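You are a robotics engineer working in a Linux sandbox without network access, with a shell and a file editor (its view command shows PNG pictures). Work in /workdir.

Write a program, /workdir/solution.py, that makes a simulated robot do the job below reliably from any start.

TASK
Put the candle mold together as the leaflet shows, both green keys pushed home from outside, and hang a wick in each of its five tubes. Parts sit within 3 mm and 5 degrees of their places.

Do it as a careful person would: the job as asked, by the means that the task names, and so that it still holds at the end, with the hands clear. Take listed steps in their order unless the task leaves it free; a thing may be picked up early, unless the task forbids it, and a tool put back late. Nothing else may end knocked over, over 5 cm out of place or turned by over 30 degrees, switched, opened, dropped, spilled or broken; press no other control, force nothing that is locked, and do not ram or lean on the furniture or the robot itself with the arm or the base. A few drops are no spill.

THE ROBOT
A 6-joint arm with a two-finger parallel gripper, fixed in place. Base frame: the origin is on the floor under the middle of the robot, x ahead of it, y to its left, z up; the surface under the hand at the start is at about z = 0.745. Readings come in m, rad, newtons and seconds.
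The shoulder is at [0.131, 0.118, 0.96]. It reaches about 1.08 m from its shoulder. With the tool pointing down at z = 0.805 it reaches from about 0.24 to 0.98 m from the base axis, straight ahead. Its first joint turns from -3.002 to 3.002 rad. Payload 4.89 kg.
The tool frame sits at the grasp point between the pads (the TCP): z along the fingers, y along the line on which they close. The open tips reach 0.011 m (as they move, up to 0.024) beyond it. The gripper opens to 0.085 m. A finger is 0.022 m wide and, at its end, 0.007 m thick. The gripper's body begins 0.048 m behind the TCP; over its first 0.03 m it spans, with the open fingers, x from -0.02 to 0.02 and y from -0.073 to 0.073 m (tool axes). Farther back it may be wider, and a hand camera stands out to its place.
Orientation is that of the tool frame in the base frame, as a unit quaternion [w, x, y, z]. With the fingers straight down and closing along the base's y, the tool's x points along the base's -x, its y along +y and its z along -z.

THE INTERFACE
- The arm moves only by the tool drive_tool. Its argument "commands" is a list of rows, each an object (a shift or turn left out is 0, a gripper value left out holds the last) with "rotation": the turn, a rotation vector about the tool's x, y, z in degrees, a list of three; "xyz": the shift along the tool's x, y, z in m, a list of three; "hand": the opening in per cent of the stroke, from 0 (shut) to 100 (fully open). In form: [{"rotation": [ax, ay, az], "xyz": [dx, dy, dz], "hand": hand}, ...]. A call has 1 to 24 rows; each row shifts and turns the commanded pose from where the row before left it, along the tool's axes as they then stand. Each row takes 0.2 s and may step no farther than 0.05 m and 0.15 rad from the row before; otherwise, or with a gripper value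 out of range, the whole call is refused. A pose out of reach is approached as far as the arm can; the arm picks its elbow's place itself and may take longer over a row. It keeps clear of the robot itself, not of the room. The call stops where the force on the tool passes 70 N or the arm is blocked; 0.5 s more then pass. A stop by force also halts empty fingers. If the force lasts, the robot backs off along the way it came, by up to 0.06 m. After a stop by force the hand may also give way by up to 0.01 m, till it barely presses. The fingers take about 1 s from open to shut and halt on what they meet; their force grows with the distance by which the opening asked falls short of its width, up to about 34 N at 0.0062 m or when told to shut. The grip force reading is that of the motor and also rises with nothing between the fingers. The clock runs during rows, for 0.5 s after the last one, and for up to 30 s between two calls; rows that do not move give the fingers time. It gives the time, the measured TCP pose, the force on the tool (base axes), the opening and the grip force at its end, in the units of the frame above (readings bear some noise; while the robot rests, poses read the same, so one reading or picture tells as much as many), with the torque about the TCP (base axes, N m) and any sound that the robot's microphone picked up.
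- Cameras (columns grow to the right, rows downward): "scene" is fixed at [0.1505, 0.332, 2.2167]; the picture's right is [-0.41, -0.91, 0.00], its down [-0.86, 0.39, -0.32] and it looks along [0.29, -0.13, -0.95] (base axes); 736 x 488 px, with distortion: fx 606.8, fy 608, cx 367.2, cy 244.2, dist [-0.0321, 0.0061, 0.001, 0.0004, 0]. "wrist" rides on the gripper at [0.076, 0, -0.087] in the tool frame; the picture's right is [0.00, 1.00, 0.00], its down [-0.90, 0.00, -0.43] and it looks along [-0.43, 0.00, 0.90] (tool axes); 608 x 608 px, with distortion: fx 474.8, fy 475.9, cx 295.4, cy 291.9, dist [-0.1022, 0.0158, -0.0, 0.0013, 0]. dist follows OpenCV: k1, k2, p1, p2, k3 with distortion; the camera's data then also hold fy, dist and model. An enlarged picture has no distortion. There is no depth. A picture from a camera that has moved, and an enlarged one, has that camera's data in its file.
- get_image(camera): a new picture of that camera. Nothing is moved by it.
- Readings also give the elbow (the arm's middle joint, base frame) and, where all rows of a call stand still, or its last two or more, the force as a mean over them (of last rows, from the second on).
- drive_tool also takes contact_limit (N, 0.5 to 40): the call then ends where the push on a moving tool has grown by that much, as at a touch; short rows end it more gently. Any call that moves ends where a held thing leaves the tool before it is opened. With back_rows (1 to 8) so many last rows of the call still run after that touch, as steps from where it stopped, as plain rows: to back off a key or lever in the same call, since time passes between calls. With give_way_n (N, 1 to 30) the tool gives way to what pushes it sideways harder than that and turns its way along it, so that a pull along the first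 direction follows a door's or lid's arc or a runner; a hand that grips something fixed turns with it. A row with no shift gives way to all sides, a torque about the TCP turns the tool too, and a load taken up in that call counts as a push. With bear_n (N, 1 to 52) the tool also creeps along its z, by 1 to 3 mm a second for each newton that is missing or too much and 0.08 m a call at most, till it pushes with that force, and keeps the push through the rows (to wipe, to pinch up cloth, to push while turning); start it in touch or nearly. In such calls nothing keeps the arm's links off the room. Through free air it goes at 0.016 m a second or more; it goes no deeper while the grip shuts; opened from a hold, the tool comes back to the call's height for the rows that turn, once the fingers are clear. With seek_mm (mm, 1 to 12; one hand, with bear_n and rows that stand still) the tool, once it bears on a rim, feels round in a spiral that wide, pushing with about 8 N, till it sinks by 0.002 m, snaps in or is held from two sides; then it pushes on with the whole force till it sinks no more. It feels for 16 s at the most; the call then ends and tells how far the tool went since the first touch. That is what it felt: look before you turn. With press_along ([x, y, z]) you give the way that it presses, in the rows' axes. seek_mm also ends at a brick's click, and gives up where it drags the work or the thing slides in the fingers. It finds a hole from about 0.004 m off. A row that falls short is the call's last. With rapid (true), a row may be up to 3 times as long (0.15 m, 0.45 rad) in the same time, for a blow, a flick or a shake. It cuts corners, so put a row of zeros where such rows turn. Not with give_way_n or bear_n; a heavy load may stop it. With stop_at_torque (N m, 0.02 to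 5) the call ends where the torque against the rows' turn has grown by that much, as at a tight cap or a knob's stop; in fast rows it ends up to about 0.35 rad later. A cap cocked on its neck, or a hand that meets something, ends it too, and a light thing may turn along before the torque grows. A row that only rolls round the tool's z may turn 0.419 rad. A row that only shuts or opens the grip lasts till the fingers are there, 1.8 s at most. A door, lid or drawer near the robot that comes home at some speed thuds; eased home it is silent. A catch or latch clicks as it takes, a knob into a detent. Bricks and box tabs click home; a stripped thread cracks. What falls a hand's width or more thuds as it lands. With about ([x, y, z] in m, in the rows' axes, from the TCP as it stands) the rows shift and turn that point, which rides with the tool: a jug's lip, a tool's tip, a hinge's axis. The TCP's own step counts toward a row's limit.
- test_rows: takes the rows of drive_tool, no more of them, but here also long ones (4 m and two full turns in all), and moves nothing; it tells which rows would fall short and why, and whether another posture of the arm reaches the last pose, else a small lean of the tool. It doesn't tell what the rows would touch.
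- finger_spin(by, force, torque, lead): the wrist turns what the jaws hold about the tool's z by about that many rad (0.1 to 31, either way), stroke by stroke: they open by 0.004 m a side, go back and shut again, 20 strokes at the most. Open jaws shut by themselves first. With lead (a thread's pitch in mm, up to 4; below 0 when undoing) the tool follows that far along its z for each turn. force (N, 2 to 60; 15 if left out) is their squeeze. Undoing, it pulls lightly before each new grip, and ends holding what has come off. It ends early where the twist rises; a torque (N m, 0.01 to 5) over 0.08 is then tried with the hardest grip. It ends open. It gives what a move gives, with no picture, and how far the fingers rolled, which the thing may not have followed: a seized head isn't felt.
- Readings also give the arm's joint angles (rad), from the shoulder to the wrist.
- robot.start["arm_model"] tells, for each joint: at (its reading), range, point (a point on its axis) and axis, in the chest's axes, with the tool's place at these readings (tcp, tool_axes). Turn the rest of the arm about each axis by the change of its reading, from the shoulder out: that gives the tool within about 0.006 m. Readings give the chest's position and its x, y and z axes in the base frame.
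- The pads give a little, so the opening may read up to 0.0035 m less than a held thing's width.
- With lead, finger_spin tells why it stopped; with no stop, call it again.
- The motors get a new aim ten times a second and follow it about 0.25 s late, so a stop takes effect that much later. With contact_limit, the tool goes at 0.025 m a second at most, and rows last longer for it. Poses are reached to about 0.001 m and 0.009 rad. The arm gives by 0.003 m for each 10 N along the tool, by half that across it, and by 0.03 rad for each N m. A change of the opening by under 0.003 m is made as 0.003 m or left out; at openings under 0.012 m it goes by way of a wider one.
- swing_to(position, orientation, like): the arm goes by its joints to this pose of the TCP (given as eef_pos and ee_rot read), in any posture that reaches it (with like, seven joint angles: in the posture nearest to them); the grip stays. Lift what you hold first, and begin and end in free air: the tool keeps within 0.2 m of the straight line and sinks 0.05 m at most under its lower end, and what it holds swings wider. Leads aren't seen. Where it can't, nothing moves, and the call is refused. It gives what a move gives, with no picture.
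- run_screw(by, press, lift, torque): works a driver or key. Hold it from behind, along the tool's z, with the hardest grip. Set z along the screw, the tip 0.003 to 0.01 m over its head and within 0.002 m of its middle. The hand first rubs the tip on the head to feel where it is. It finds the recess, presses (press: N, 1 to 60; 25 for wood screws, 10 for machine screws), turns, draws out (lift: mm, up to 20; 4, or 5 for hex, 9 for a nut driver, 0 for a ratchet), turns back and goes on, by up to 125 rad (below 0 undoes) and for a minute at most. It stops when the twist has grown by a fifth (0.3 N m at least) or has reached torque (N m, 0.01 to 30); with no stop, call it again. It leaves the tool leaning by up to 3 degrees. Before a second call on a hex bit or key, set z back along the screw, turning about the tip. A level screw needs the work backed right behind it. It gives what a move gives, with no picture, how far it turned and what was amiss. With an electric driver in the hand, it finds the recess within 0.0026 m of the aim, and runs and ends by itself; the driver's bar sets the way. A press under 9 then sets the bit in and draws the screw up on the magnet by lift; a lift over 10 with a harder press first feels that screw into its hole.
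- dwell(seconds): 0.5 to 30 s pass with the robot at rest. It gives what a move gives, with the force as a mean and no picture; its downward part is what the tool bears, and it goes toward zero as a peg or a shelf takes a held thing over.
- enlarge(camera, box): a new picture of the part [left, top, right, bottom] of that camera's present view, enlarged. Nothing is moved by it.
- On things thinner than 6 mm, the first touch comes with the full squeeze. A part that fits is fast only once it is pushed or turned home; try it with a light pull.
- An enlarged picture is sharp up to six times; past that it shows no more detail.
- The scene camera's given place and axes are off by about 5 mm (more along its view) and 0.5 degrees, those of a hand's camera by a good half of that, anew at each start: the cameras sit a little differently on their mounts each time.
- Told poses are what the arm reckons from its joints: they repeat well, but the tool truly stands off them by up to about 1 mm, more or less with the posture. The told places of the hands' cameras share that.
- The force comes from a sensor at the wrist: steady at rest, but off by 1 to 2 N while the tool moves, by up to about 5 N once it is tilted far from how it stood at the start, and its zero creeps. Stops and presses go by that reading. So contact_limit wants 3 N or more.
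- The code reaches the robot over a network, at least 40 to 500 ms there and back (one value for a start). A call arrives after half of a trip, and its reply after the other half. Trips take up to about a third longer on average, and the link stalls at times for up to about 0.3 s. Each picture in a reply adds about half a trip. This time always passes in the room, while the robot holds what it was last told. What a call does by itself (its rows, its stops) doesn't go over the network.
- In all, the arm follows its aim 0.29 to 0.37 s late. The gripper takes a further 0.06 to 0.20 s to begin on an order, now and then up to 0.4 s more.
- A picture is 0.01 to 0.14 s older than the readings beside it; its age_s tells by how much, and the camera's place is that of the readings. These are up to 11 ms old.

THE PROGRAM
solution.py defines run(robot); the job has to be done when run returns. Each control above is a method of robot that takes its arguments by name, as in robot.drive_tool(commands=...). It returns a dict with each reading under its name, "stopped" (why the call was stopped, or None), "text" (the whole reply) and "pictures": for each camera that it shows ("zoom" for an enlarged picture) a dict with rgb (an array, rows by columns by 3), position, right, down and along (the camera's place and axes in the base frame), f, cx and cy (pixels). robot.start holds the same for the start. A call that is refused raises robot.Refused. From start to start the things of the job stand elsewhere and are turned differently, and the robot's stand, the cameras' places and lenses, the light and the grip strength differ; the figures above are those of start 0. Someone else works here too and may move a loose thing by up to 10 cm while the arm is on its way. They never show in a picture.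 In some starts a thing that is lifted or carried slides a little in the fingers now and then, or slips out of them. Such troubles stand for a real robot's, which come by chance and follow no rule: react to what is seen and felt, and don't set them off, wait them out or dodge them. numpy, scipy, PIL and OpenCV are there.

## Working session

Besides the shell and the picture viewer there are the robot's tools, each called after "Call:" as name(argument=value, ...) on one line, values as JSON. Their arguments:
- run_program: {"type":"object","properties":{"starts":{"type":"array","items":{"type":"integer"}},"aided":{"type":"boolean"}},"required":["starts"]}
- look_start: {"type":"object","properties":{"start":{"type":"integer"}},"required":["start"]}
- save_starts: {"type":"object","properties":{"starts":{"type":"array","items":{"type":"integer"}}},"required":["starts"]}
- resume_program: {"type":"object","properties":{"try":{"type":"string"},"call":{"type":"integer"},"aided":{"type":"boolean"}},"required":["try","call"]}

Start 0 reads:
time_s: 0.0
eef_pos: [0.5025, -0.1113, 1.0425]
ee_rot: [0.0, 0.0, 1.0, 0.0]
contact_force: [0.0, 0.0, 0.0]
ft_torque: [0.0, 0.0, 0.0]
width: 0.0851
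grip_force: 0.0
joint angles: [-0.545, -0.103, 0.0, 1.927, 1.824, 1.571, -0.545]
elbow: [0.026, 0.0289, 1.3828]
chest position: [0.0, 0.0, 0.96]
chest axes: [[1.0, 0.0, 0.0], [0.0, 1.0, 0.0], [0.0, 0.0, 1.0]]
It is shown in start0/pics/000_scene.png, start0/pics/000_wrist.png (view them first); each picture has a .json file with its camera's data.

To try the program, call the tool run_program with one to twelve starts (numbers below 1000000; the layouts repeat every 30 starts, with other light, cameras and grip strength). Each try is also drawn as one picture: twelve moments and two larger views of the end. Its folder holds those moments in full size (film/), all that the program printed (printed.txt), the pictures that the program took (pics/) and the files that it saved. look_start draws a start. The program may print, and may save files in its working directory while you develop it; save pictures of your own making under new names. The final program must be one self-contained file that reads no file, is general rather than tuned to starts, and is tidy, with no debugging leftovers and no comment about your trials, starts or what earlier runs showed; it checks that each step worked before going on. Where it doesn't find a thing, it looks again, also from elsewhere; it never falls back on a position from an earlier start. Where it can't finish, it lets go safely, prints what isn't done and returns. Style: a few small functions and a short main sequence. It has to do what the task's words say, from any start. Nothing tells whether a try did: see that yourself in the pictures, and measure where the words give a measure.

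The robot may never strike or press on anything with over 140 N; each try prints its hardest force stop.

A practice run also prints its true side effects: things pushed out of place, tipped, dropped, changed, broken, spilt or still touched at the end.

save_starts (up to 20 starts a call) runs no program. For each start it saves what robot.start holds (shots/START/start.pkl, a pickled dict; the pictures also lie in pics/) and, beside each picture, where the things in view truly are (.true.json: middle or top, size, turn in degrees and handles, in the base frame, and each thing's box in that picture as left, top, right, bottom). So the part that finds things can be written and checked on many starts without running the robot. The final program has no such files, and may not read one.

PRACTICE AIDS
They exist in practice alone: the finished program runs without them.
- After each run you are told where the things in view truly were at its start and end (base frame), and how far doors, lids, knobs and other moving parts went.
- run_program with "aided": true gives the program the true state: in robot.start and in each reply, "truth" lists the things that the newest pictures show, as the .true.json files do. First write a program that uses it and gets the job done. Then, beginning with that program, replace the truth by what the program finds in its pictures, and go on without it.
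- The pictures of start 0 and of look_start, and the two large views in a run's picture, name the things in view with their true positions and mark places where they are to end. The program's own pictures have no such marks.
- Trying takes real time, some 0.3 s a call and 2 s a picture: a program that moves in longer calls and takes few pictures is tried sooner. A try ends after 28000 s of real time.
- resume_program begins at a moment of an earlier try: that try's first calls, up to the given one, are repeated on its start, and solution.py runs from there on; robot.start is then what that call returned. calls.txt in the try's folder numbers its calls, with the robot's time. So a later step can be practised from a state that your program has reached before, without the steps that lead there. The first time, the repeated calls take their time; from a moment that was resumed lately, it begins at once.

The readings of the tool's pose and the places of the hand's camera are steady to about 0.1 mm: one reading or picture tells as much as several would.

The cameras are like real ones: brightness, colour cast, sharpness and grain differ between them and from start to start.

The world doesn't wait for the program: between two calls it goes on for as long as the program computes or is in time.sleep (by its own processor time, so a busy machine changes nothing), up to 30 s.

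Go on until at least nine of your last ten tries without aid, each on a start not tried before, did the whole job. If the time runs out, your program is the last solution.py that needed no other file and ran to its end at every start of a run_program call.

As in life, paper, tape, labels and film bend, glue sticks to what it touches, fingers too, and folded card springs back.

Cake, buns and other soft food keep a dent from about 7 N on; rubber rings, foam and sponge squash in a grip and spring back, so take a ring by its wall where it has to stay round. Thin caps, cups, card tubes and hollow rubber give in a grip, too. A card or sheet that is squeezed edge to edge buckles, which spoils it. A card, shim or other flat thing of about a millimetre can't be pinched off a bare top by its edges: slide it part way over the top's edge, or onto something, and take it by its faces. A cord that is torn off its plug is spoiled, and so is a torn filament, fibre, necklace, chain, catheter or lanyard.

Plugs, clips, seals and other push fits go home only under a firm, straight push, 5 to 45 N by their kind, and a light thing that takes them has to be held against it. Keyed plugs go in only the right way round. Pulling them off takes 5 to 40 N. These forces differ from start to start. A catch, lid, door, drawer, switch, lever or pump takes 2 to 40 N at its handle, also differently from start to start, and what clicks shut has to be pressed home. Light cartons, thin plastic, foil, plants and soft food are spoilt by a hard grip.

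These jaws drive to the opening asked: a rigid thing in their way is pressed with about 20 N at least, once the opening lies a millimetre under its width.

```bash
cd /workdir; ls -laR . | head -50; cat start0/pics/*.json; nproc; free -g; python3 -c "import cv2, numpy, scipy; print(cv2.__version__, numpy.__version__, scipy.__version__)"
```

```text
.:
total 16
drwxr-xr-x  4 agent agent 4096 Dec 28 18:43 .
drwxr-xr-x 22 root  root  4096 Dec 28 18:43 ..
drwxr-xr-x  2 agent agent 4096 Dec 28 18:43 pics
drwxr-xr-x  3 agent agent 4096 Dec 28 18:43 start0

./pics:
total 8
drwxr-xr-x 2 agent agent 4096 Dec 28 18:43 .
drwxr-xr-x 4 agent agent 4096 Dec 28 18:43 ..

./start0:
total 12
drwxr-xr-x 3 agent agent 4096 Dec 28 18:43 .
drwxr-xr-x 4 agent agent 4096 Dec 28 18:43 ..
drwxr-xr-x 2 agent agent 4096 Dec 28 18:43 pics

./start0/pics:
total 1040
drwxr-xr-x 2 agent agent   4096 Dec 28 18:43 .
drwxr-xr-x 3 agent agent   4096 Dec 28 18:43 ..
-rw-r--r-- 1 agent agent    274 Jan  1  1970 000_scene.json
-rw-r--r-- 1 agent agent 601341 Jan  1  1970 000_scene.png
-rw-r--r-- 1 agent agent    272 Jan  1  1970 000_wrist.json
-rw-r--r-- 1 agent agent 445528 Jan  1  1970 000_wrist.png
{"position": [0.1505, 0.332, 2.2167], "right": [-0.4078, -0.9131, 0.0], "down": [-0.865, 0.3863, -0.3202], "along": [0.2924, -0.1306, -0.9473], "f": 606.8, "cx": 367.2, "cy": 244.2, "fy": 608.0, "dist": [-0.0321, 0.0061, 0.001, 0.0004, 0], "model": "radial", "age_s": 0.033}{"position": [0.4254, -0.1115, 1.1291], "right": [0.0008, 1.0, 0.0014], "down": [0.9035, -0.0014, 0.4286], "along": [0.4286, 0.0009, -0.9035], "f": 474.8, "cx": 295.4, "cy": 291.9, "fy": 475.9, "dist": [-0.1022, 0.0158, -0.0, 0.0013, 0], "model": "radial", "age_s": 0.043}2
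               total        used        free      shared  buff/cache   available
Mem:               3           0           3           0           0           3
Swap:              0           0           0
4.12.0 2.3.5 1.16.1
```

View /workdir/start0/pics/000_scene.png

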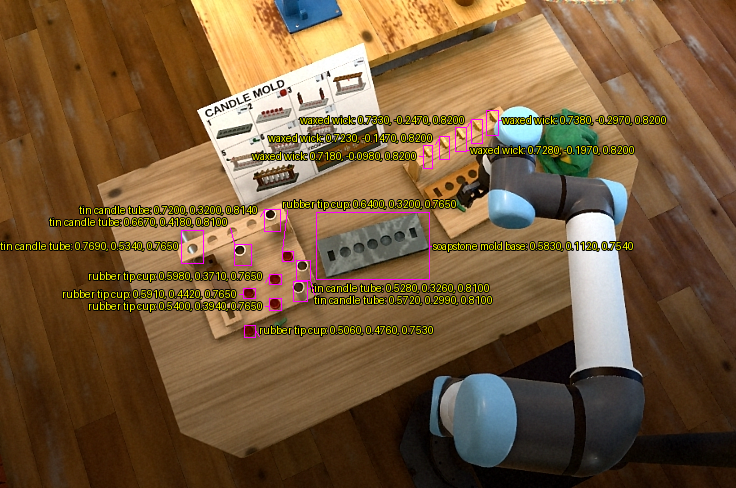

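View /workdir/start0/pics/000_wrist.png

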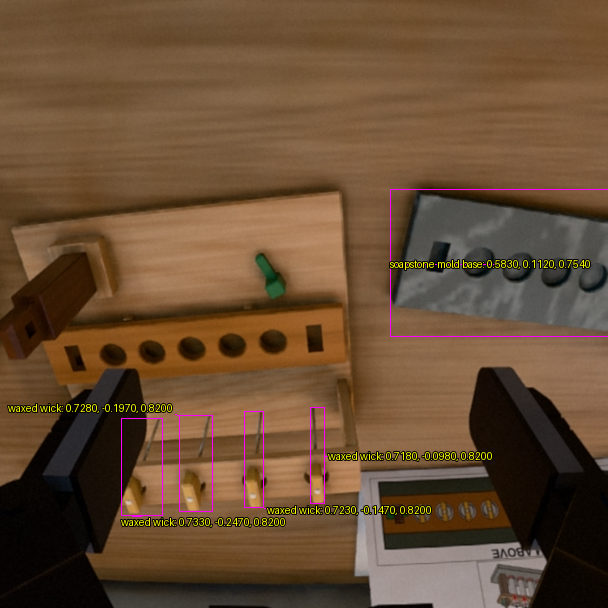

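Call:
save_starts(starts=[0,1,2,3,4,5,6,7,8,9,10,11,12,13,14,15,16,17,18,19])

```text
shots/0: start.pkl, pics/000_scene.true.json, pics/000_wrist.true.json
shots/1: start.pkl, pics/000_scene.true.json, pics/000_wrist.true.json
shots/2: start.pkl, pics/000_scene.true.json, pics/000_wrist.true.json
shots/3: start.pkl, pics/000_scene.true.json, pics/000_wrist.true.json
shots/4: start.pkl, pics/000_scene.true.json, pics/000_wrist.true.json
shots/5: start.pkl, pics/000_scene.true.json, pics/000_wrist.true.json
shots/6: start.pkl, pics/000_scene.true.json, pics/000_wrist.true.json
shots/7: start.pkl, pics/000_scene.true.json, pics/000_wrist.true.json
shots/8: start.pkl, pics/000_scene.true.json, pics/000_wrist.true.json
shots/9: start.pkl, pics/000_scene.true.json, pics/000_wrist.true.json
shots/10: start.pkl, pics/000_scene.true.json, pics/000_wrist.true.json
shots/11: start.pkl, pics/000_scene.true.json, pics/000_wrist.true.json
shots/12: start.pkl, pics/000_scene.true.json, pics/000_wrist.true.json
shots/13: start.pkl, pics/000_scene.true.json, pics/000_wrist.true.json
shots/14: start.pkl, pics/000_scene.true.json, pics/000_wrist.true.json
shots/15: start.pkl, pics/000_scene.true.json, pics/000_wrist.true.json
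shots/16: start.pkl, pics/000_scene.true.json, pics/000_wrist.true.json
shots/17: start.pkl, pics/000_scene.true.json, pics/000_wrist.true.json
shots/18: start.pkl, pics/000_scene.true.json, pics/000_wrist.true.json
shots/19: start.pkl, pics/000_scene.true.json, pics/000_wrist.true.json
```

Call:
save_starts(starts=[20,21,22,23,24,25,26,27,28,29])

```text
shots/20: start.pkl, pics/000_scene.true.json, pics/000_wrist.true.json
shots/21: start.pkl, pics/000_scene.true.json, pics/000_wrist.true.json
shots/22: start.pkl, pics/000_scene.true.json, pics/000_wrist.true.json
shots/23: start.pkl, pics/000_scene.true.json, pics/000_wrist.true.json
shots/24: start.pkl, pics/000_scene.true.json, pics/000_wrist.true.json
shots/25: start.pkl, pics/000_scene.true.json, pics/000_wrist.true.json
shots/26: start.pkl, pics/000_scene.true.json, pics/000_wrist.true.json
shots/27: start.pkl, pics/000_scene.true.json, pics/000_wrist.true.json
shots/28: start.pkl, pics/000_scene.true.json, pics/000_wrist.true.json
shots/29: start.pkl, pics/000_scene.true.json, pics/000_wrist.true.json
```

```bash
cd /workdir; ls shots/0 shots/0/pics; cat shots/0/pics/000_scene.true.json; echo; cat shots/0/pics/000_wrist.true.json; python3 -c "
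import pickle
d=pickle.load(open('shots/0/start.pkl','rb'))
for k,v in d.items():
    if k!='pictures': print(k, v)
for k,v in d['pictures'].items():
    print(k,{a:(b if a!='rgb' else b.shape) for a,b in v.items()})
"
```

```text
shots/0:
pics
start.pkl

shots/0/pics:
000_scene.json
000_scene.png
000_scene.true.json
000_wrist.json
000_wrist.png
000_wrist.true.json
{"time_s": 0.0, "things": [{"name": "soapstone mold base", "centre": [0.583, 0.112, 0.754], "size": [0.27, 0.1, 0.018], "yaw": 82.0, "tilt": 0, "foot_top_z": [0.745, 0.763], "box": [316, 212, 429, 279]}, {"name": "rubber tip cup", "centre": [0.591, 0.442, 0.765], "size": [0.025, 0.025, 0.016], "yaw": -157.0, "tilt": 0, "foot_top_z": [0.757, 0.773], "box": [243, 288, 255, 298]}, {"name": "tin candle tube", "centre": [0.769, 0.534, 0.765], "size": [0.027, 0.027, 0.106], "yaw": 127.0, "tilt": 75, "foot_top_z": [0.734, 0.796], "box": [181, 230, 203, 263]}, {"name": "waxed wick", "centre": [0.718, -0.098, 0.82], "size": [0.03, 0.009, 0.1], "yaw": 6.0, "tilt": 0, "foot_top_z": [0.77, 0.87], "box": [423, 145, 432, 168]}, {"name": "rubber tip cup", "centre": [0.506, 0.476, 0.753], "size": [0.025, 0.025, 0.016], "yaw": -94.0, "tilt": 0, "foot_top_z": [0.745, 0.761], "box": [244, 325, 255, 337]}, {"name": "tin candle tube", "centre": [0.528, 0.326, 0.81], "size": [0.027, 0.027, 0.106], "yaw": -81.0, "tilt": 0, "foot_top_z": [0.757, 0.863], "box": [293, 281, 307, 301]}, {"name": "waxed wick", "centre": [0.723, -0.147, 0.82], "size": [0.03, 0.009, 0.1], "yaw": 6.0, "tilt": 0, "foot_top_z": [0.77, 0.87], "box": [439, 136, 449, 159]}, {"name": "rubber tip cup", "centre": [0.598, 0.371, 0.765], "size": [0.025, 0.025, 0.016], "yaw": 88.0, "tilt": 0, "foot_top_z": [0.757, 0.773], "box": [269, 274, 281, 284]}, {"name": "tin candle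 tube", "centre": [0.572, 0.299, 0.81], "size": [0.027, 0.027, 0.106], "yaw": 89.0, "tilt": 0, "foot_top_z": [0.757, 0.863], "box": [296, 260, 310, 280]}, {"name": "waxed wick", "centre": [0.728, -0.197, 0.82], "size": [0.03, 0.009, 0.1], "yaw": 6.0, "tilt": 0, "foot_top_z": [0.77, 0.87], "box": [455, 127, 466, 151]}, {"name": "rubber tip cup", "centre": [0.54, 0.394, 0.765], "size": [0.025, 0.025, 0.016], "yaw": -19.0, "tilt": 0, "foot_top_z": [0.757, 0.773], "box": [269, 298, 281, 310]}, {"name": "tin candle tube", "centre": [0.667, 0.418, 0.81], "size": [0.027, 0.027, 0.106], "yaw": -152.0, "tilt": 0, "foot_top_z": [0.757, 0.863], "box": [234, 244, 251, 265]}, {"name": "waxed wick", "centre": [0.733, -0.247, 0.82], "size": [0.03, 0.009, 0.1], "yaw": 6.0, "tilt": 0, "foot_top_z": [0.77, 0.87], "box": [471, 119, 482, 143]}, {"name": "rubber tip cup", "centre": [0.64, 0.32, 0.765], "size": [0.025, 0.025, 0.016], "yaw": -90.0, "tilt": 0, "foot_top_z": [0.757, 0.773], "box": [282, 251, 293, 261]}, {"name": "tin candle tube", "centre": [0.72, 0.32, 0.814], "size": [0.027, 0.027, 0.106], "yaw": -90.0, "tilt": 0, "foot_top_z": [0.761, 0.867], "box": [264, 209, 280, 231]}, {"name": "waxed wick", "centre": [0.738, -0.297, 0.82], "size": [0.03, 0.009, 0.1], "yaw": 6.0, "tilt": 0, "foot_top_z": [0.77, 0.87], "box": [486, 110, 498, 135]}]}
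{"time_s": 0.0, "things": [{"name": "soapstone mold base", "centre": [0.583, 0.112, 0.754], "size": [0.27, 0.1, 0.018], "yaw": 82.0, "tilt": 0, "foot_top_z": [0.745, 0.763], "box": [390, 189, 625, 336]}, {"name": "rubber tip cup", "centre": [0.591, 0.442, 0.765], "size": [0.025, 0.025, 0.016], "yaw": -157.0, "tilt": 0, "foot_top_z": [0.757, 0.773]}, {"name": "tin candle tube", "centre": [0.769, 0.534, 0.765], "size": [0.027, 0.027, 0.106], "yaw": 127.0, "tilt": 75, "foot_top_z": [0.734, 0.796]}, {"name": "waxed wick", "centre": [0.718, -0.098, 0.82], "size": [0.03, 0.009, 0.1], "yaw": 6.0, "tilt": 0, "foot_top_z": [0.77, 0.87], "box": [310, 407, 324, 503]}, {"name": "rubber tip cup", "centre": [0.506, 0.476, 0.753], "size": [0.025, 0.025, 0.016], "yaw": -94.0, "tilt": 0, "foot_top_z": [0.745, 0.761]}, {"name": "tin candle tube", "centre": [0.528, 0.326, 0.81], "size": [0.027, 0.027, 0.106], "yaw": -81.0, "tilt": 0, "foot_top_z": [0.757, 0.863]}, {"name": "waxed wick", "centre": [0.723, -0.147, 0.82], "size": [0.03, 0.009, 0.1], "yaw": 6.0, "tilt": 0, "foot_top_z": [0.77, 0.87], "box": [244, 411, 263, 507]}, {"name": "rubber tip cup", "centre": [0.598, 0.371, 0.765], "size": [0.025, 0.025, 0.016], "yaw": 88.0, "tilt": 0, "foot_top_z": [0.757, 0.773]}, {"name": "tin candle tube", "centre": [0.572, 0.299, 0.81], "size": [0.027, 0.027, 0.106], "yaw": 89.0, "tilt": 0, "foot_top_z": [0.757, 0.863]}, {"name": "waxed wick", "centre": [0.728, -0.197, 0.82], "size": [0.03, 0.009, 0.1], "yaw": 6.0, "tilt": 0, "foot_top_z": [0.77, 0.87], "box": [179, 415, 212, 511]}, {"name": "rubber tip cup", "centre": [0.54, 0.394, 0.765], "size": [0.025, 0.025, 0.016], "yaw": -19.0, "tilt": 0, "foot_top_z": [0.757, 0.773]}, {"name": "tin candle tube", "centre": [0.667, 0.418, 0.81], "size": [0.027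, 0.027, 0.106], "yaw": -152.0, "tilt": 0, "foot_top_z": [0.757, 0.863]}, {"name": "waxed wick", "centre": [0.733, -0.247, 0.82], "size": [0.03, 0.009, 0.1], "yaw": 6.0, "tilt": 0, "foot_top_z": [0.77, 0.87], "box": [121, 418, 162, 515]}, {"name": "rubber tip cup", "centre": [0.64, 0.32, 0.765], "size": [0.025, 0.025, 0.016], "yaw": -90.0, "tilt": 0, "foot_top_z": [0.757, 0.773]}, {"name": "tin candle tube", "centre": [0.72, 0.32, 0.814], "size": [0.027, 0.027, 0.106], "yaw": -90.0, "tilt": 0, "foot_top_z": [0.761, 0.867]}, {"name": "waxed wick", "centre": [0.738, -0.297, 0.82], "size": [0.03, 0.009, 0.1], "yaw": 6.0, "tilt": 0, "foot_top_z": [0.77, 0.87]}]}stopped None
text time_s: 0.0
eef_pos: [0.5025, -0.1113, 1.0425]
ee_rot: [0.0, 0.0, 1.0, 0.0]
contact_force: [0.0, 0.0, 0.0]
ft_torque: [0.0, 0.0, 0.0]
width: 0.0851
grip_force: 0.0
joint angles: [-0.545, -0.103, 0.0, 1.927, 1.824, 1.571, -0.545]
elbow: [0.026, 0.0289, 1.3828]
chest position: [0.0, 0.0, 0.96]
chest axes: [[1.0, 0.0, 0.0], [0.0, 1.0, 0.0], [0.0, 0.0, 1.0]]
time_s 0.0
eef_pos [0.5025, -0.1113, 1.0425]
ee_rot [0.0, 0.0, 1.0, 0.0]
contact_force [0.0, 0.0, 0.0]
ft_torque [0.0, 0.0, 0.0]
width 0.0851
grip_force 0.0
joint angles [-0.545, -0.103, 0.0, 1.927, 1.824, 1.571, -0.545]
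elbow [0.026, 0.0289, 1.3828]
chest position [0.0, 0.0, 0.96]
chest axes [[1.0, 0.0, 0.0], [0.0, 1.0, 0.0], [0.0, 0.0, 1.0]]
arm_model {'at': [-0.54419, -0.1028, 0.0, 1.92667, 1.82474, 1.57097, -0.54402], 'range': [[-2.96706, 2.96706], [-1.65806, 1.95477], [0.0, 0.0], [0.03491, 2.86234], [-1.15192, 4.76475], [-2.96706, 2.96706], [-3.05433, 3.05433]], 'point': [[0.06, 0.0, 0.0], [0.1315, 0.1181, 0.0], [0.1315, 0.1181, 0.0], [0.0263, 0.0286, 0.4228], [0.351, -0.1679, 0.3245], [0.4168, -0.0593, 0.3245], [0.5024, -0.1111, 0.2246]], 'axis': [[0.0, 0.0, 1.0], [0.5178, 0.8555, 0.0], [0.0, 0.0, 0.0], [0.5178, 0.8555, 0.0], [-0.5178, -0.8555, 0.0], [-0.8555, 0.5178, -0.0007], [0.0004, -0.0006, -1.0]], 'slides': [False, False, False, False, False, False, False], 'tcp': [0.5024, -0.1112, 0.0826], 'tool_axes': [[-1.0, 0.0002, -0.0004], [0.0002, 1.0, -0.0006], [0.0004, -0.0006, -1.0]]}
scene {'position': array([0.1505, 0.332 , 2.2167]), 'right': array([-0.4078, -0.9131,  0.    ]), 'down': array([-0.865 ,  0.3863, -0.3202]), 'along': array([ 0.2924, -0.1306, -0.9473]), 'f': 606.8, 'cx': 367.2, 'cy': 244.2, 'fy': 608.0, 'dist': array([-0.0321,  0.0061,  0.001 ,  0.0004,  0.    ]), 'model': 'radial', 'age_s': 0.033, 'rgb': (488, 736, 3)}
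wrist {'position': array([ 0.4254, -0.1115,  1.1291]), 'right': array([8.0e-04, 1.0e+00, 1.4e-03]), 'down': array([ 0.9035, -0.0014,  0.4286]), 'along': array([ 4.286e-01,  9.000e-04, -9.035e-01]), 'f': 474.8, 'cx': 295.4, 'cy': 291.9, 'fy': 475.9, 'dist': array([-0.1022,  0.0158, -0.    ,  0.0013,  0.    ]), 'model': 'radial', 'age_s': 0.043, 'rgb': (608, 608, 3)}
```

```bash
cd /workdir; mkdir -p v; cat > mont.py <<'E'
import pickle,sys,cv2,numpy as np
def crop(s):
    d=pickle.load(open(f'shots/{s}/start.pkl','rb'))
    im=d['pictures']['scene']['rgb'][:,:,::-1].copy()
    cv2.putText(im,str(s),(10,30),0,1,(0,255,255),2)
    return im
ss=[int(a) for a in sys.argv[2:]]
ims=[crop(s) for s in ss]
h=max(i.shape[0] for i in ims);w=max(i.shape[1] for i in ims)
print([i.shape for i in ims])
ims=[cv2.copyMakeBorder(i,0,h-i.shape[0],0,w-i.shape[1],0) for i in ims]
rows=[np.hstack(ims[i:i+2]) for i in range(0,len(ims),2)]
cv2.imwrite(sys.argv[1],np.vstack(rows))
E
python3 mont.py v/m1.png 1 2 3 4 5 6; python3 mont.py v/m2.png 7 8 9 10 11 12
```

```text
[(488, 736, 3), (488, 736, 3), (488, 736, 3), (488, 736, 3), (488, 736, 3), (488, 736, 3)]
[(488, 736, 3), (488, 736, 3), (488, 736, 3), (488, 736, 3), (488, 736, 3), (488, 736, 3)]
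```

View /workdir/v/m1.png

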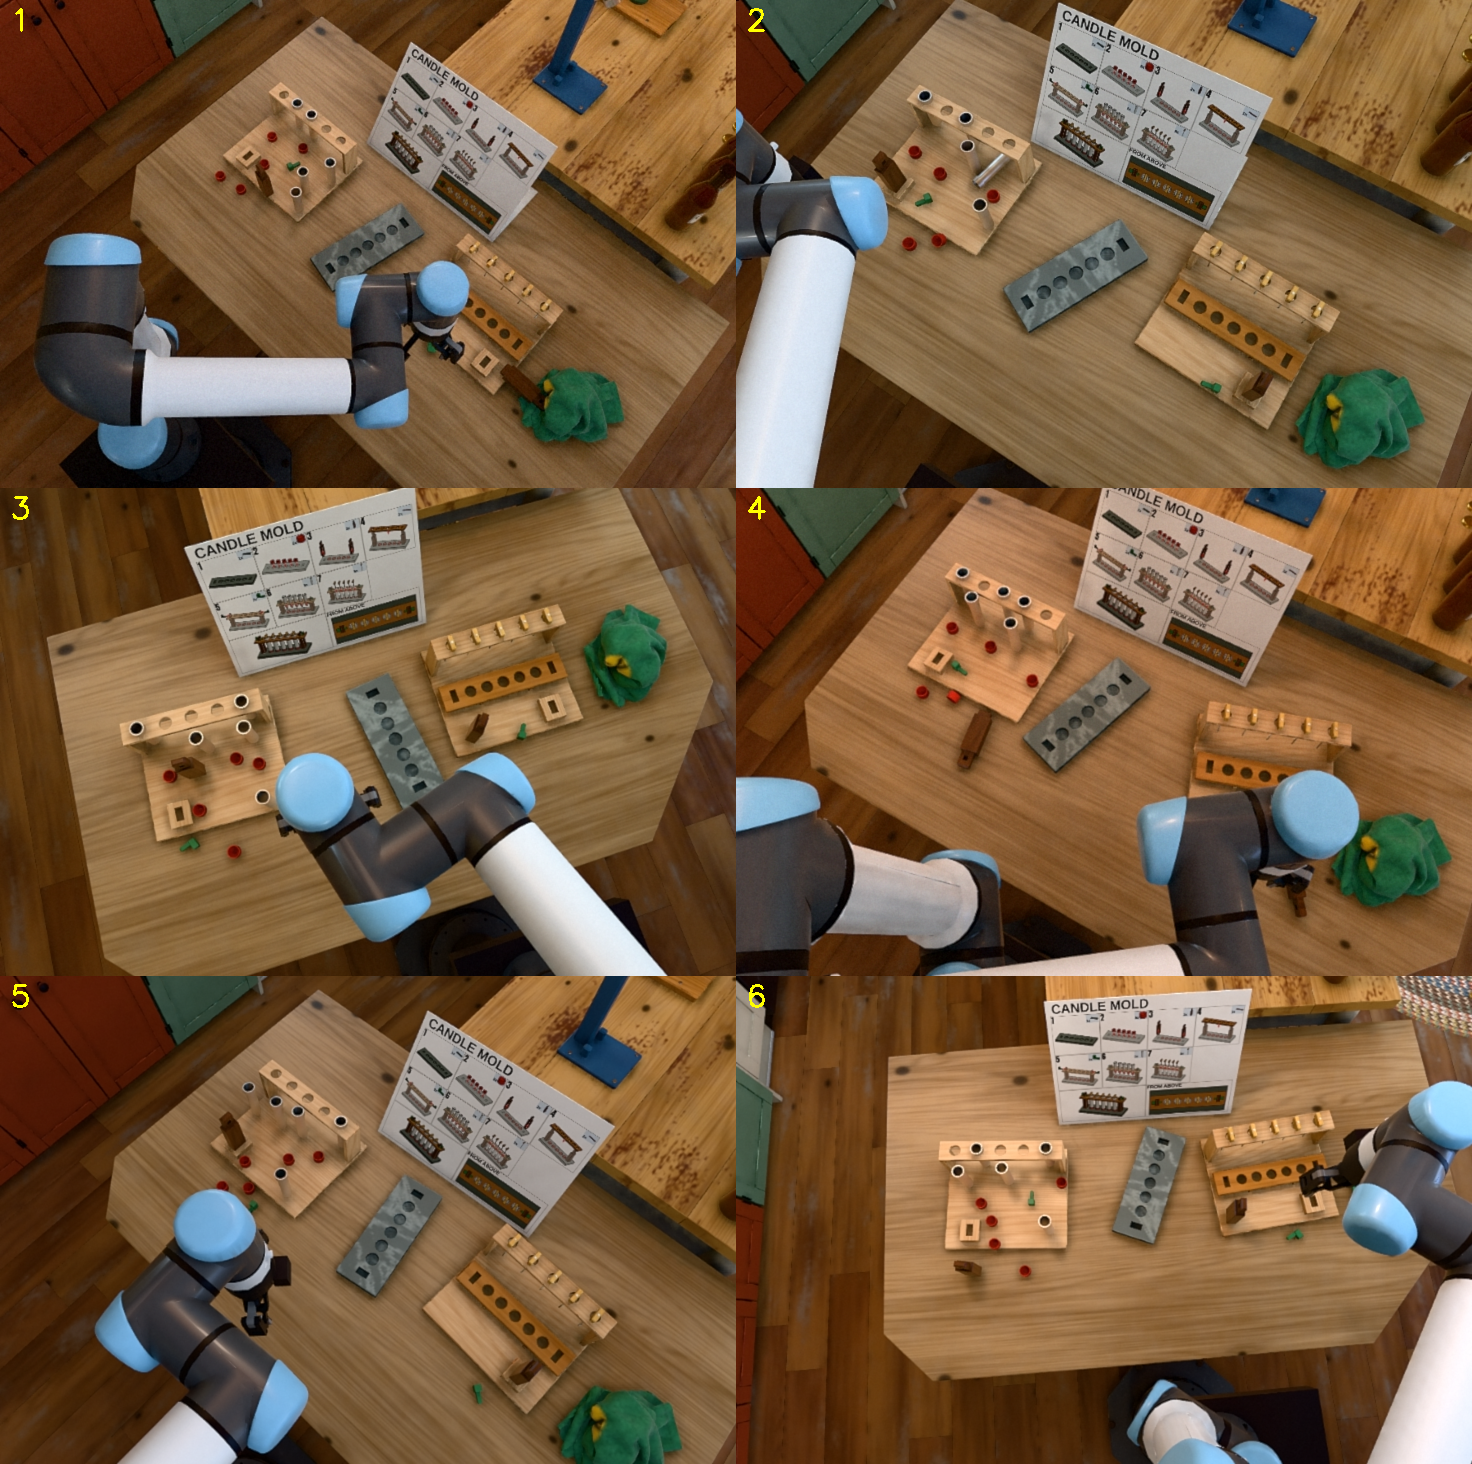

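```bash
cd /workdir; cat > tr.py <<'E'
import json,pickle,numpy as np
for s in range(30):
    t=json.load(open(f'shots/{s}/pics/000_scene.true.json'))['things']
    d=pickle.load(open(f'shots/{s}/start.pkl','rb'))
    print(s,'eef',d['eef_pos'],'sh',d['arm_model']['point'][1],d['chest position'],'j',d['joint angles'])
    names=sorted(set(x['name'] for x in t))
    for n in names:
        print('    ',n[:12],' '.join('(%.2f %.2f %.3f y%d t%d)'%(*x['centre'],x['yaw'],x['tilt']) for x in t if x['name']==n) if 'wick' not in n else [ (x['centre'],x['yaw'],x['tilt']) for x in t if x['name']==n][0:1])
E
python3 tr.py | cut -c1-220 | head -80
```

```text
0 eef [0.5025, -0.1113, 1.0425] sh [0.1315, 0.1181, 0.0] [0.0, 0.0, 0.96] j [-0.545, -0.103, 0.0, 1.927, 1.824, 1.571, -0.545]
     rubber tip c (0.59 0.44 0.765 y-157 t0) (0.51 0.48 0.753 y-94 t0) (0.60 0.37 0.765 y88 t0) (0.54 0.39 0.765 y-19 t0) (0.64 0.32 0.765 y-90 t0)
     soapstone mo (0.58 0.11 0.754 y82 t0)
     tin candle t (0.77 0.53 0.765 y127 t75) (0.53 0.33 0.810 y-81 t0) (0.57 0.30 0.810 y89 t0) (0.67 0.42 0.810 y-152 t0) (0.72 0.32 0.814 y-90 t0)
     waxed wick [([0.718, -0.098, 0.82], 6.0, 0)]
1 eef [0.5434, -0.2719, 1.0299] sh [0.1547, 0.1004, 0.0] [-0.0001, 0.0001, 0.96] j [-0.756, 0.145, 0.0, 1.705, 1.85, 1.571, -0.756]
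     rubber tip c (0.59 0.35 0.753 y-153 t0) (0.74 0.40 0.765 y-14 t0) (0.58 0.42 0.753 y-164 t0) (0.67 0.35 0.765 y55 t0) (0.78 0.32 0.765 y54 t0)
     soapstone mo (0.69 0.01 0.754 y-13 t0)
     tin candle t (0.64 0.20 0.810 y-101 t0) (0.82 0.37 0.814 y-90 t0) (0.82 0.32 0.814 y-90 t0) (0.76 0.19 0.810 y-155 t0) (0.69 0.22 0.810 y116 t0)
     waxed wick [([0.82, -0.2, 0.82], 0.0, 0)]
2 eef [0.3783, 0.3942, 1.047] sh [-0.0207, 0.1119, 0.0] [-0.0, -0.0001, 0.9599] j [0.625, 0.021, 0.0, 1.798, 1.817, 1.573, 0.625]
     rubber tip c (0.64 0.52 0.765 y-90 t0) (0.47 0.41 0.753 y44 t0) (0.63 0.44 0.765 y-63 t0) (0.51 0.36 0.758 y-52 t39) (0.64 0.32 0.765 y-90 t0)
     soapstone mo (0.59 0.09 0.754 y-27 t0)
     tin candle t (0.72 0.52 0.814 y-90 t0) (0.67 0.38 0.810 y-138 t0) (0.72 0.42 0.814 y-90 t0) (0.58 0.29 0.810 y-74 t0) (0.69 0.35 0.769 y78 t89)
     waxed wick [([0.728, -0.121, 0.82], -3.0, 0)]
3 eef [0.4513, 0.2583, 1.0274] sh [0.0201, 0.1321, 0.0] [-0.0, 0.0, 0.96] j [0.293, -0.059, 0.0, 1.927, 1.868, 1.571, 0.291]
     rubber tip c (0.47 0.47 0.753 y65 t0) (0.65 0.56 0.765 y143 t0) (0.57 0.51 0.765 y-178 t0) (0.64 0.42 0.765 y-92 t0) (0.62 0.38 0.765 y-119 t0)
     soapstone mo (0.59 0.10 0.754 y8 t0)
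     tin candle t (0.73 0.56 0.814 y-92 t0) (0.67 0.37 0.810 y-173 t0) (0.68 0.46 0.810 y-168 t0) (0.54 0.37 0.810 y41 t0) (0.72 0.36 0.814 y-92 t0)
     waxed wick [([0.716, -0.051, 0.82], 0.0, 0)]
4 eef [0.404, -0.2444, 1.0442] sh [0.1715, 0.0813, 0.0] [0.0, -0.0001, 0.9599] j [-0.941, -0.194, 0.0, 1.998, 1.806, 1.571, -0.942]
     rubber tip c (0.64 0.47 0.765 y-90 t0) (0.51 0.38 0.757 y88 t90) (0.64 0.37 0.765 y-90 t0) (0.48 0.44 0.753 y102 t0) (0.61 0.25 0.765 y-169 t0)
     soapstone mo (0.61 0.11 0.754 y-18 t0)
     tin candle t (0.72 0.47 0.814 y-90 t0) (0.68 0.42 0.810 y-86 t0) (0.72 0.37 0.814 y-90 t0) (0.72 0.32 0.814 y-90 t0) (0.67 0.32 0.810 y-101 t0)
     waxed wick [([0.692, -0.139, 0.82], 18.0, 0)]
5 eef [0.2295, 0.4042, 1.0299] sh [-0.0449, 0.0897, 0.0] [0.0001, 0.0, 0.9601] j [0.864, -0.141, 0.0, 1.993, 1.854, 1.571, 0.859]
     rubber tip c (0.08 0.72 0.753 y-34 t0) (0.13 0.78 0.765 y146 t0) (0.14 0.71 0.753 y-141 t0) (0.23 0.78 0.765 y-5 t0) (0.30 0.78 0.765 y134 t0)
     soapstone mo (0.45 0.59 0.754 y53 t0)
     tin candle t (0.15 0.91 0.810 y-94 t0) (0.21 0.87 0.810 y-105 t0) (0.23 0.69 0.810 y12 t0) (0.26 0.84 0.810 y-133 t0) (0.35 0.81 0.814 y-45 t0)
     waxed wick [([0.678, 0.521, 0.82], 40.0, 0)]
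6 eef [0.5106, -0.1773, 1.1005] sh [0.1439, 0.1095, 0.0] [-0.0, -0.0, 0.9598] j [-0.654, -0.058, 0.0, 1.735, 1.677, 1.573, -0.654]
     rubber tip c (0.63 0.48 0.765 y-85 t0) (0.53 0.45 0.765 y166 t0) (0.46 0.38 0.753 y-36 t0) (0.58 0.45 0.765 y5 t0) (0.66 0.29 0.765 y-112 t0)
     soapstone mo (0.65 0.08 0.754 y157 t0)
     tin candle t (0.68 0.50 0.810 y95 t0) (0.72 0.46 0.814 y-94 t0) (0.68 0.41 0.810 y-136 t0) (0.55 0.32 0.810 y-115 t0) (0.71 0.31 0.814 y-94 t0)
     waxed wick [([0.709, -0.093, 0.82], 6.0, 0)]
7 eef [0.3732, 0.2174, 1.1] sh [0.0261, 0.1338, 0.0] [0.0001, -0.0002, 0.9601] j [0.248, -0.323, 0.0, 1.948, 1.627, 1.571, 0.248]
     rubber tip c (0.64 0.52 0.765 y-90 t0) (0.58 0.47 0.765 y10 t0) (0.52 0.42 0.765 y85 t0) (0.60 0.37 0.765 y-67 t0) (0.61 0.33 0.765 y-176 t0)
     soapstone mo (0.65 0.07 0.754 y-24 t0)
     tin candle t (0.54 0.32 0.810 y-22 t0) (0.60 0.52 0.810 y58 t0) (0.68 0.42 0.810 y-150 t0) (0.72 0.37 0.814 y-90 t0) (0.72 0.32 0.814 y-90 t0)
     waxed wick [([0.721, -0.113, 0.82], -2.0, 0)]
8 eef [0.5586, 0.035, 1.0606] sh [0.0876, 0.1352, 0.0] [0.0, 0.0, 0.96] j [-0.202, -0.003, 0.0, 1.785, 1.78, 1.569, -0.202]
     rubber tip c (0.17 0.69 0.757 y130 t90) (0.23 0.76 0.765 y113 t0) (0.26 0.80 0.765 y-148 t0) (0.21 0.59 0.753 y-147 t0) (0.35 0.64 0.765 y82 t0)
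     soapstone mo (0.49 0.49 0.754 y85 t0)
     tin candle t (0.20 0.81 0.810 y27 t0) (0.31 0.76 0.810 y47 t0) (0.35 0.81 0.814 y-45 t0) (0.37 0.69 0.810 y-100 t0) (0.42 0.73 0.814 y-45 t0)
     waxed wick [([0.717, 0.446, 0.82], 46.0, 0)]
9 eef [0.0275, 0.4518, 1.0286] sh [-0.0744, 0.0313, 0.0] [-0.0001, 0.0001, 0.9598] j [1.342, -0.103, 0.0, 1.963, 1.862, 1.571, 1.34]
     rubber tip c (0.15 0.70 0.753 y-171 t0) (0.30 0.77 0.765 y160 t0) (0.22 0.69 0.765 y-135 t0) (0.21 0.78 0.765 y105 t0) (0.32 0.61 0.765 y-17 t0)
     soapstone mo (0.54 0.52 0.754 y57 t0)
     tin candle t (0.41 0.69 0.810 y-17 t0) (0.35 0.73 0.810 y55 t0) (0.35 0.81 0.814 y-45 t0) (0.39 0.77 0.814 y-45 t0) (0.37 0.66 0.810 y134 t0)
     waxed wick [([0.679, 0.46, 0.82], 51.0, 0)]
10 eef [0.5594, 0.0417, 1.0193] sh [0.0859, 0.1356, 0.0] [-0.0, 0.0001, 0.96] j [-0.188, 0.024, 0.0, 1.866, 1.89, 1.571, -0.188]
     rubber tip c (0.66 0.54 0.765 y-18 t0) (0.58 0.47 0.765 y87 t0) (0.51 0.54 0.753 y27 t0) (0.63 0.46 0.765 y-62 t0) (0.72 0.43 0.765 y146 t0)
     soapstone mo (0.68 0.14 0.754 y138 t0)
     tin candle t (0.77 0.42 0.814 y-96 t0) (0.70 0.37 0.810 y123 t0) (0.72 0.55 0.810 y-75 t0) (0.62 0.37 0.810 y-149 t0) (0.77 0.37 0.814 y-90 t0)
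     waxed wick [([0.769, -0.055, 0.82], 5.0, 0)]
11 eef [0.4466, -0.24, 1.1139] sh [0.1639, 0.0909, 0.0] [0.0, -0.0, 0.96] j [-0.852, -0.131, 0.0, 1.766, 1.634, 1.574, -0.852]
     rubber tip c (0.58 0.11 0.765 y46 t0) (0.63 0.07 0.765 y93 t0) (0.51 0.10 0.757 y-92 t90) (0.51 0.16 0.753 y-5 t0) (0.57 -0.01 0.765 y-46 t0)
     soapstone mo (0.58 -0.17 0.754 y169 t0)
     tin candle t (0.72 0.22 0.814 y-92 t2) (0.66 0.00 0.810 y117 t0) (0.68 0.17 0.810 y168 t0) (0.72 0.07 0.814 y-90 t0) (0.72 0.02 0.814 y-90 t0)
     waxed wick [([0.688, -0.368, 0.82], 13.0, 0)]
12 eef [0.2927, -0.3511, 1.0987] sh [0.1933, 0.0358, 0.0] [0.0, 0.0003, 0.96] j [-1.309, -0.216, 0.0, 1.874, 1.66, 1.573, -1.311]
     rubber tip c (0.53 0.10 0.765 y116 t0) (0.59 0.14 0.765 y-1 t0) (0.49 0.17 0.753 y5 t0) (0.62 0.10 0.765 y-53 t0) (0.51 0.04 0.758 y-52 t43)
     soapstone mo (0.61 -0.14 0.754 y-6 t0)
     tin candle t (0.72 0.22 0.814 y-90 t0) (0.67 -0.00 0.810 y32 t0) (0.62 0.01 0.810 y-155 t0) (0.69 0.06 0.769 y-94 t89) (0.57 -0.01 0.810 y41 t0)
     waxed wick [([0.702, -0.369, 0.82], 7.0, 0)]
13 eef [0.4653, -0.2188, 1.0203] sh [0.1579, 0.0972, 0.0] [-0.0001, -0.0002, 0.9599] j [-0.789, -0.075, 0.0, 1.962, 1.887, 1.573, -0.789]
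     rubber tip c (0.50 0.28 0.753 y-135 t0) (0.61 0.20 0.765 y-53 t0) (0.51 0.23 0.753 y-94 t0) (0.46 0.23 0.753 y-122 t0) (0.65 0.10 0.765 y20 t0)
     soapstone mo (0.65 -0.18 0.754 y-4 t0)
     tin candle t (0.70 0.29 0.769 y89 t89) (0.67 0.21 0.810 y11 t0) (0.72 0.22 0.814 y-90 t0) (0.55 0.13 0.810 y84 t0) (0.60 0.16 0.810 y34 t0)
     waxed wick [([0.729, -0.32, 0.82], -2.0, 0)]
14 eef [0.4877, 0.053, 1.123] sh [0.0863, 0.1355, 0.0] [0.0001, -0.0, 0.9603] j [-0.192, -0.194, 0.0, 1.796, 1.6, 1.573, -0.19]
     rubber tip c (0.65 0.41 0.765 y-171 t0) (0.70 0.45 0.765 y158 t0) (0.57 0.40 0.765 y17 t0) (0.69 0.40 0.765 y-179 t0) (0.68 0.35 0.765 y-170 t0)
     soapstone mo (0.70 0.14 0.754 y30 t0)
     tin candle t (0.73 0.53 0.810 y-74 t0) (0.63 0.33 0.810 y25 t0) (0.57 0.34 0.810 y95 t0) (0.77 0.37 0.814 y-90 t0) (0.77 0.32 0.814 y-90 t0)
     waxed wick [([0.776, -0.113, 0.82], -4.0, 0)]
15 eef [0.532, 0.0443, 1.1133] sh [0.0863, 0.1355, 0.0] [0.0, 0.0001, 0.96] j [-0.192, -0.086, 0.0, 1.726, 1.641, 1.573, -0.19]
     rubber tip c (0.48 0.41 0.753 y-3 t0) (0.50 0.32 0.753 y-10 t0) (0.55 0.31 0.765 y156 t0) (0.50 0.47 0.753 y98 t0) (0.67 0.48 0.765 y-57 t0)
     soapstone mo (0.63 0.07 0.754 y150 t0)
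     tin candle t (0.72 0.47 0.814 y-90 t0) (0.72 0.42 0.814 y-90 t0) (0.72 0.37 0.814 y-90 t0) (0.63 0.28 0.810 y106 t0) (0.53 0.27 0.810 y43 t0)
     waxed wick [([0.741, -0.175, 0.82], -10.0, 0)]
```

```bash
cd /workdir; cat > lib0.py <<'E'
import numpy as np, cv2, pickle, time
from scipy.spatial.transform import Rotation as Rot
def Rq(q): return Rot.from_quat([q[1],q[2],q[3],q[0]]).as_matrix()
def qR(R):
    q=Rot.from_matrix(R).as_quat(); return [float(q[3]),float(q[0]),float(q[1]),float(q[2])]
def down(yaw,pitch=0.0):
    R0=np.diag([-1.,1,-1])
    return Rot.from_euler('z',yaw).as_matrix()@Rot.from_euler('y',-pitch).as_matrix()@R0
class Arm:
    def __init__(s,robot):
        s.r=robot; s.take(robot.start); s.n=0
    def take(s,o):
        s.o=o; s.p=np.array(o['eef_pos'],float); s.R=Rq(o['ee_rot']); return o
    def swing(s,p,R):
        return s.take(s.r.swing_to(position=[float(a) for a in p],orientation=qR(R)))
    def move(s,p,R=None,hand=None,step=0.04,**kw):
        R=s.R if R is None else R
        p=np.array(p,float)
        rv=Rot.from_matrix(s.R.T@R).as_rotvec()
        n=int(max(1,np.ceil(np.linalg.norm(p-s.p)/step),np.ceil(np.linalg.norm(rv)/0.14)))
        rows=[];Rc=s.R.copy();d=(p-s.p)/n;dR=Rot.from_rotvec(rv/n).as_matrix()
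        for i in range(n):
            row={'xyz':[float(a) for a in Rc.T@d],'rotation':[float(a) for a in np.degrees(rv/n)]}
            if hand is not None: row['hand']=hand
            rows.append(row);Rc=Rc@dR
        for i in range(0,n,24): o=s.take(s.r.drive_tool(commands=rows[i:i+24],**kw))
        return o
    def pic(s,name,cam='wrist',box=None):
        o=s.r.get_image(camera=cam) if box is None else s.r.enlarge(camera=cam,box=box)
        P=o['pictures'][cam if box is None else 'zoom']
        pickle.dump(P,open(name+'.pkl','wb')); cv2.imwrite(name+'.png',P['rgb'][:,:,::-1]); return P
E
cat lib0.py > solution.py; cat >> solution.py <<'E'
def run(robot):
    a=Arm(robot)
    print(robot.start.keys())
    o=a.move([0.55,0.1,1.05],down(0,np.radians(20)))
    print(o['text']); print(o.keys(), o['pictures'].keys())
    a.pic('leaf')
    a.pic('leaf_s','scene',[195,40,395,210])
    o=a.move([0.68,0.1,0.98],down(0,np.radians(25)))
    a.pic('leaf2')
    a.pic('leaf2a','wrist',[0,0,304,304])
    o=a.move([0.62,0.42,0.98],down(0))
    a.pic('left')
    o=a.swing([0.62,0.11,0.93],down(0))
    print(o['text'])
    a.pic('base')
    o=a.move([0.66,-0.2,0.98],down(0))
    a.pic('right')
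    print(robot.get_image(camera='wrist')['text'])
E
```

```text
(no output)
```

Call:
run_program(starts=[0])

```text
start 0: the program ran to its end; ended at 16 s after 13 calls; force stops 0; side effects: none; picture: runs/003_start0/film.png
truly, at the start (base frame, m): soapstone mold base middle [0.583, 0.112, 0.754], turned 82.0 degrees; rubber tip cup middle [0.591, 0.442, 0.765], turned -157.0 degrees; tin candle tube middle [0.769, 0.534, 0.765], turned 127.0 degrees; waxed wick middle [0.718, -0.098, 0.82], turned 6.0 degrees; rubber tip cup middle [0.506, 0.476, 0.753], turned -94.0 degrees; tin candle tube middle [0.528, 0.326, 0.81], turned -81.0 degrees; waxed wick middle [0.723, -0.147, 0.82], turned 6.0 degrees; rubber tip cup middle [0.598, 0.371, 0.765], turned 88.0 degrees; tin candle tube middle [0.572, 0.299, 0.81], turned 89.0 degrees; waxed wick middle [0.728, -0.197, 0.82], turned 6.0 degrees; rubber tip cup middle [0.54, 0.394, 0.765], turned -19.0 degrees; tin candle tube middle [0.667, 0.418, 0.81], turned -152.0 degrees; waxed wick middle [0.733, -0.247, 0.82], turned 6.0 degrees; rubber tip cup middle [0.64, 0.32, 0.765], turned -90.0 degrees; tin candle tube middle [0.72, 0.32, 0.814], turned -90.0 degrees; waxed wick middle [0.738, -0.297, 0.82], turned 6.0 degrees
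truly, at the end (base frame, m): soapstone mold base middle [0.583, 0.112, 0.754], turned 82.0 degrees; rubber tip cup middle [0.591, 0.442, 0.765], turned -157.0 degrees; tin candle tube middle [0.769, 0.534, 0.765], turned 127.0 degrees; waxed wick middle [0.718, -0.098, 0.82], turned 6.0 degrees; rubber tip cup middle [0.506, 0.476, 0.753], turned -94.0 degrees; tin candle tube middle [0.528, 0.326, 0.81], turned -81.0 degrees; waxed wick middle [0.723, -0.147, 0.82], turned 6.0 degrees; rubber tip cup middle [0.598, 0.371, 0.765], turned 88.0 degrees; tin candle tube middle [0.572, 0.299, 0.81], turned 89.0 degrees; waxed wick middle [0.728, -0.197, 0.82], turned 6.0 degrees; rubber tip cup middle [0.54, 0.394, 0.765], turned -19.0 degrees; tin candle tube middle [0.667, 0.418, 0.81], turned -152.0 degrees; waxed wick middle [0.733, -0.247, 0.82], turned 6.0 degrees; rubber tip cup middle [0.64, 0.32, 0.765], turned -90.0 degrees; tin candle tube middle [0.72, 0.32, 0.814], turned -90.0 degrees; waxed wick middle [0.738, -0.297, 0.82], turned 6.0 degrees
dict_keys(['stopped', 'text', 'time_s', 'eef_pos', 'ee_rot', 'contact_force', 'ft_torque', 'width', 'grip_force', 'joint angles', 'elbow', 'chest position', 'chest axes', 'pictures', 'arm_model'])
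time_s: 2.0
eef_pos: [0.5498, 0.1, 1.0498]
ee_rot: [0.172, 0.0, 0.985, -0.002]
contact_force: [-0.8, -0.3, 0.7]
ft_torque: [0.06, -0.07, 0.0]
width: 0.0851
grip_force: 0.1
joint angles: [-0.082, -0.15, 0.0, 2.075, 2.271, 1.546, -0.079]
elbow: [-0.003, 0.0121, 1.3799]
joints allow a turn about the tool's z of: [3.142, -2.967]
chest position: [0.0, 0.0, 0.96]
chest axes: [[1.0, 0.0001, 0.0], [-0.0001, 1.0, 0.0], [0.0, 0.0, 1.0]]
dict_keys(['stopped', 'text', 'time_s', 'eef_pos', 'ee_rot', 'contact_force', 'ft_torque', 'width', 'grip_force', 'joint angles', 'elbow', "joints allow a turn about the tool's z of", 'chest position', 'chest axes', 'pictures']) dict_keys([])
time_s: 11.8
eef_pos: [0.6199, 0.1104, 0.9303]
ee_rot: [0.003, -0.002, 1.0, 0.0]
contact_force: [-0.4, 0.4, 0.4]
ft_torque: [-0.03, -0.03, 0.0]
width: 0.0851
grip_force: 0.0
joint angles: [-0.042, 0.274, 0.0, 1.824, 2.103, 1.571, -0.047]
elbow: [0.1749, 0.0019, 1.369]
chest position: [0.0, 0.0, 0.96]
chest axes: [[1.0, 0.0, 0.0], [0.0, 1.0, 0.0], [0.0, 0.0, 1.0]]
taken
```

```bash
cd /workdir; ls -R runs/003_start0 | head -50; cat runs/003_start0/calls.txt | cut -c1-200
```

```text
runs/003_start0:
base.pkl
base.png
calls.txt
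film
film.png
leaf.pkl
leaf.png
leaf2.pkl
leaf2.png
leaf2a.pkl
leaf2a.png
leaf_s.pkl
leaf_s.png
left.pkl
left.png
pics
printed.txt
right.pkl
right.png
solution.py

runs/003_start0/film:
00_0s.png
01_0s.png
02_5s.png
03_5s.png
04_5s.png
05_5s.png
06_12s.png
07_12s.png
08_12s.png
09_12s.png
10_16s.png
11_16s.png

runs/003_start0/pics:
000_scene.json
000_scene.png
000_wrist.json
000_wrist.png
002_wrist.json
002_wrist.png
003_zoom.json
003_zoom.png
005_wrist.json
005_wrist.png
006_zoom.json
006_zoom.png
009_wrist.json
1 2.0 s drive_tool
2 2.3 s get_image
3 2.7 s enlarge
4 4.5 s drive_tool
5 4.8 s get_image
6 5.2 s enlarge
7 8.9 s drive_tool
8 9.1 s get_image
9 11.8 s swing_to
10 12.0 s get_image
11 14.8 s drive_tool
12 15.1 s get_image
13 15.5 s get_image
```

View /workdir/runs/003_start0/leaf_s.png

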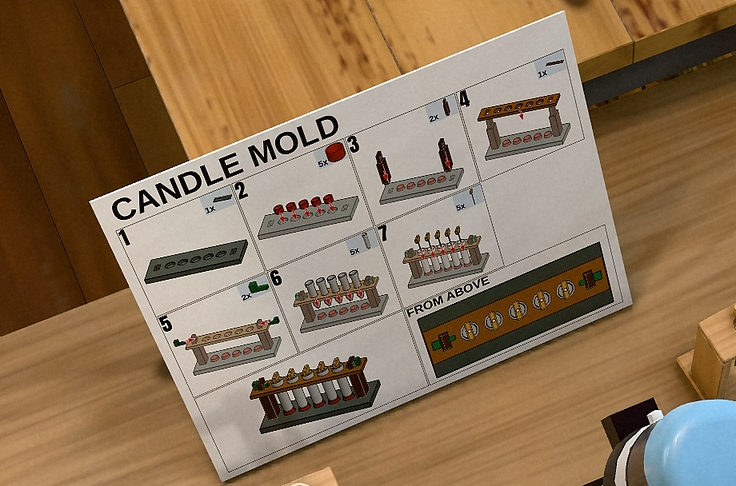

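View /workdir/runs/003_start0/leaf2.png

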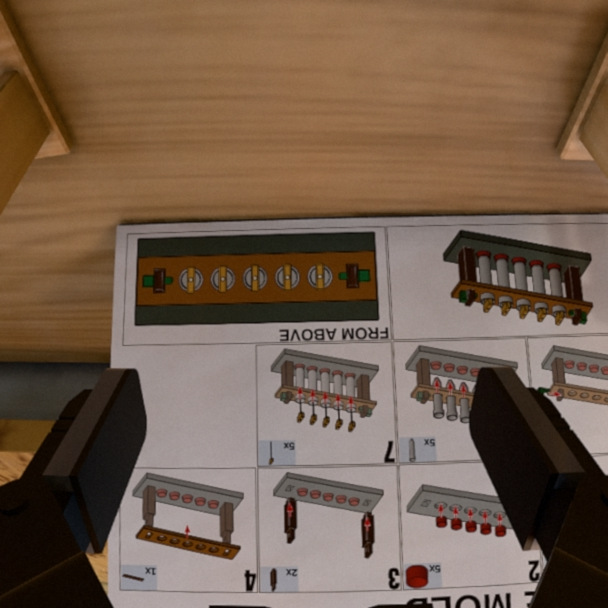

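```bash
cd /workdir/runs/003_start0; python3 -c "
import cv2,numpy as np,pickle
cv2.imwrite('../../v/a.png',np.hstack([cv2.imread(n+'.png') for n in ['left','base','right']]))
for n in ['leaf_s','leaf2a']:
    P=pickle.load(open(n+'.pkl','rb'));print({a:(b if a!='rgb' else b.shape) for a,b in P.items()})"
```

```text
{'position': array([0.1505, 0.332 , 2.2167]), 'right': array([-0.4078, -0.9131,  0.    ]), 'down': array([-0.865 ,  0.3863, -0.3202]), 'along': array([ 0.2924, -0.1306, -0.9473]), 'f': 1724.6, 'cx': 574.8, 'cy': 583.4, 'age_s': 0.014, 'rgb': (486, 736, 3)}
{'position': array([0.5737, 0.1   , 1.0262]), 'right': array([0.0022, 1.    , 0.0043]), 'down': array([ 0.6377, -0.0047,  0.7703]), 'along': array([ 0.7703,  0.0011, -0.6377]), 'f': 872.6, 'cx': 592.0, 'cy': 583.7, 'age_s': 0.041, 'rgb': (608, 608, 3)}
```

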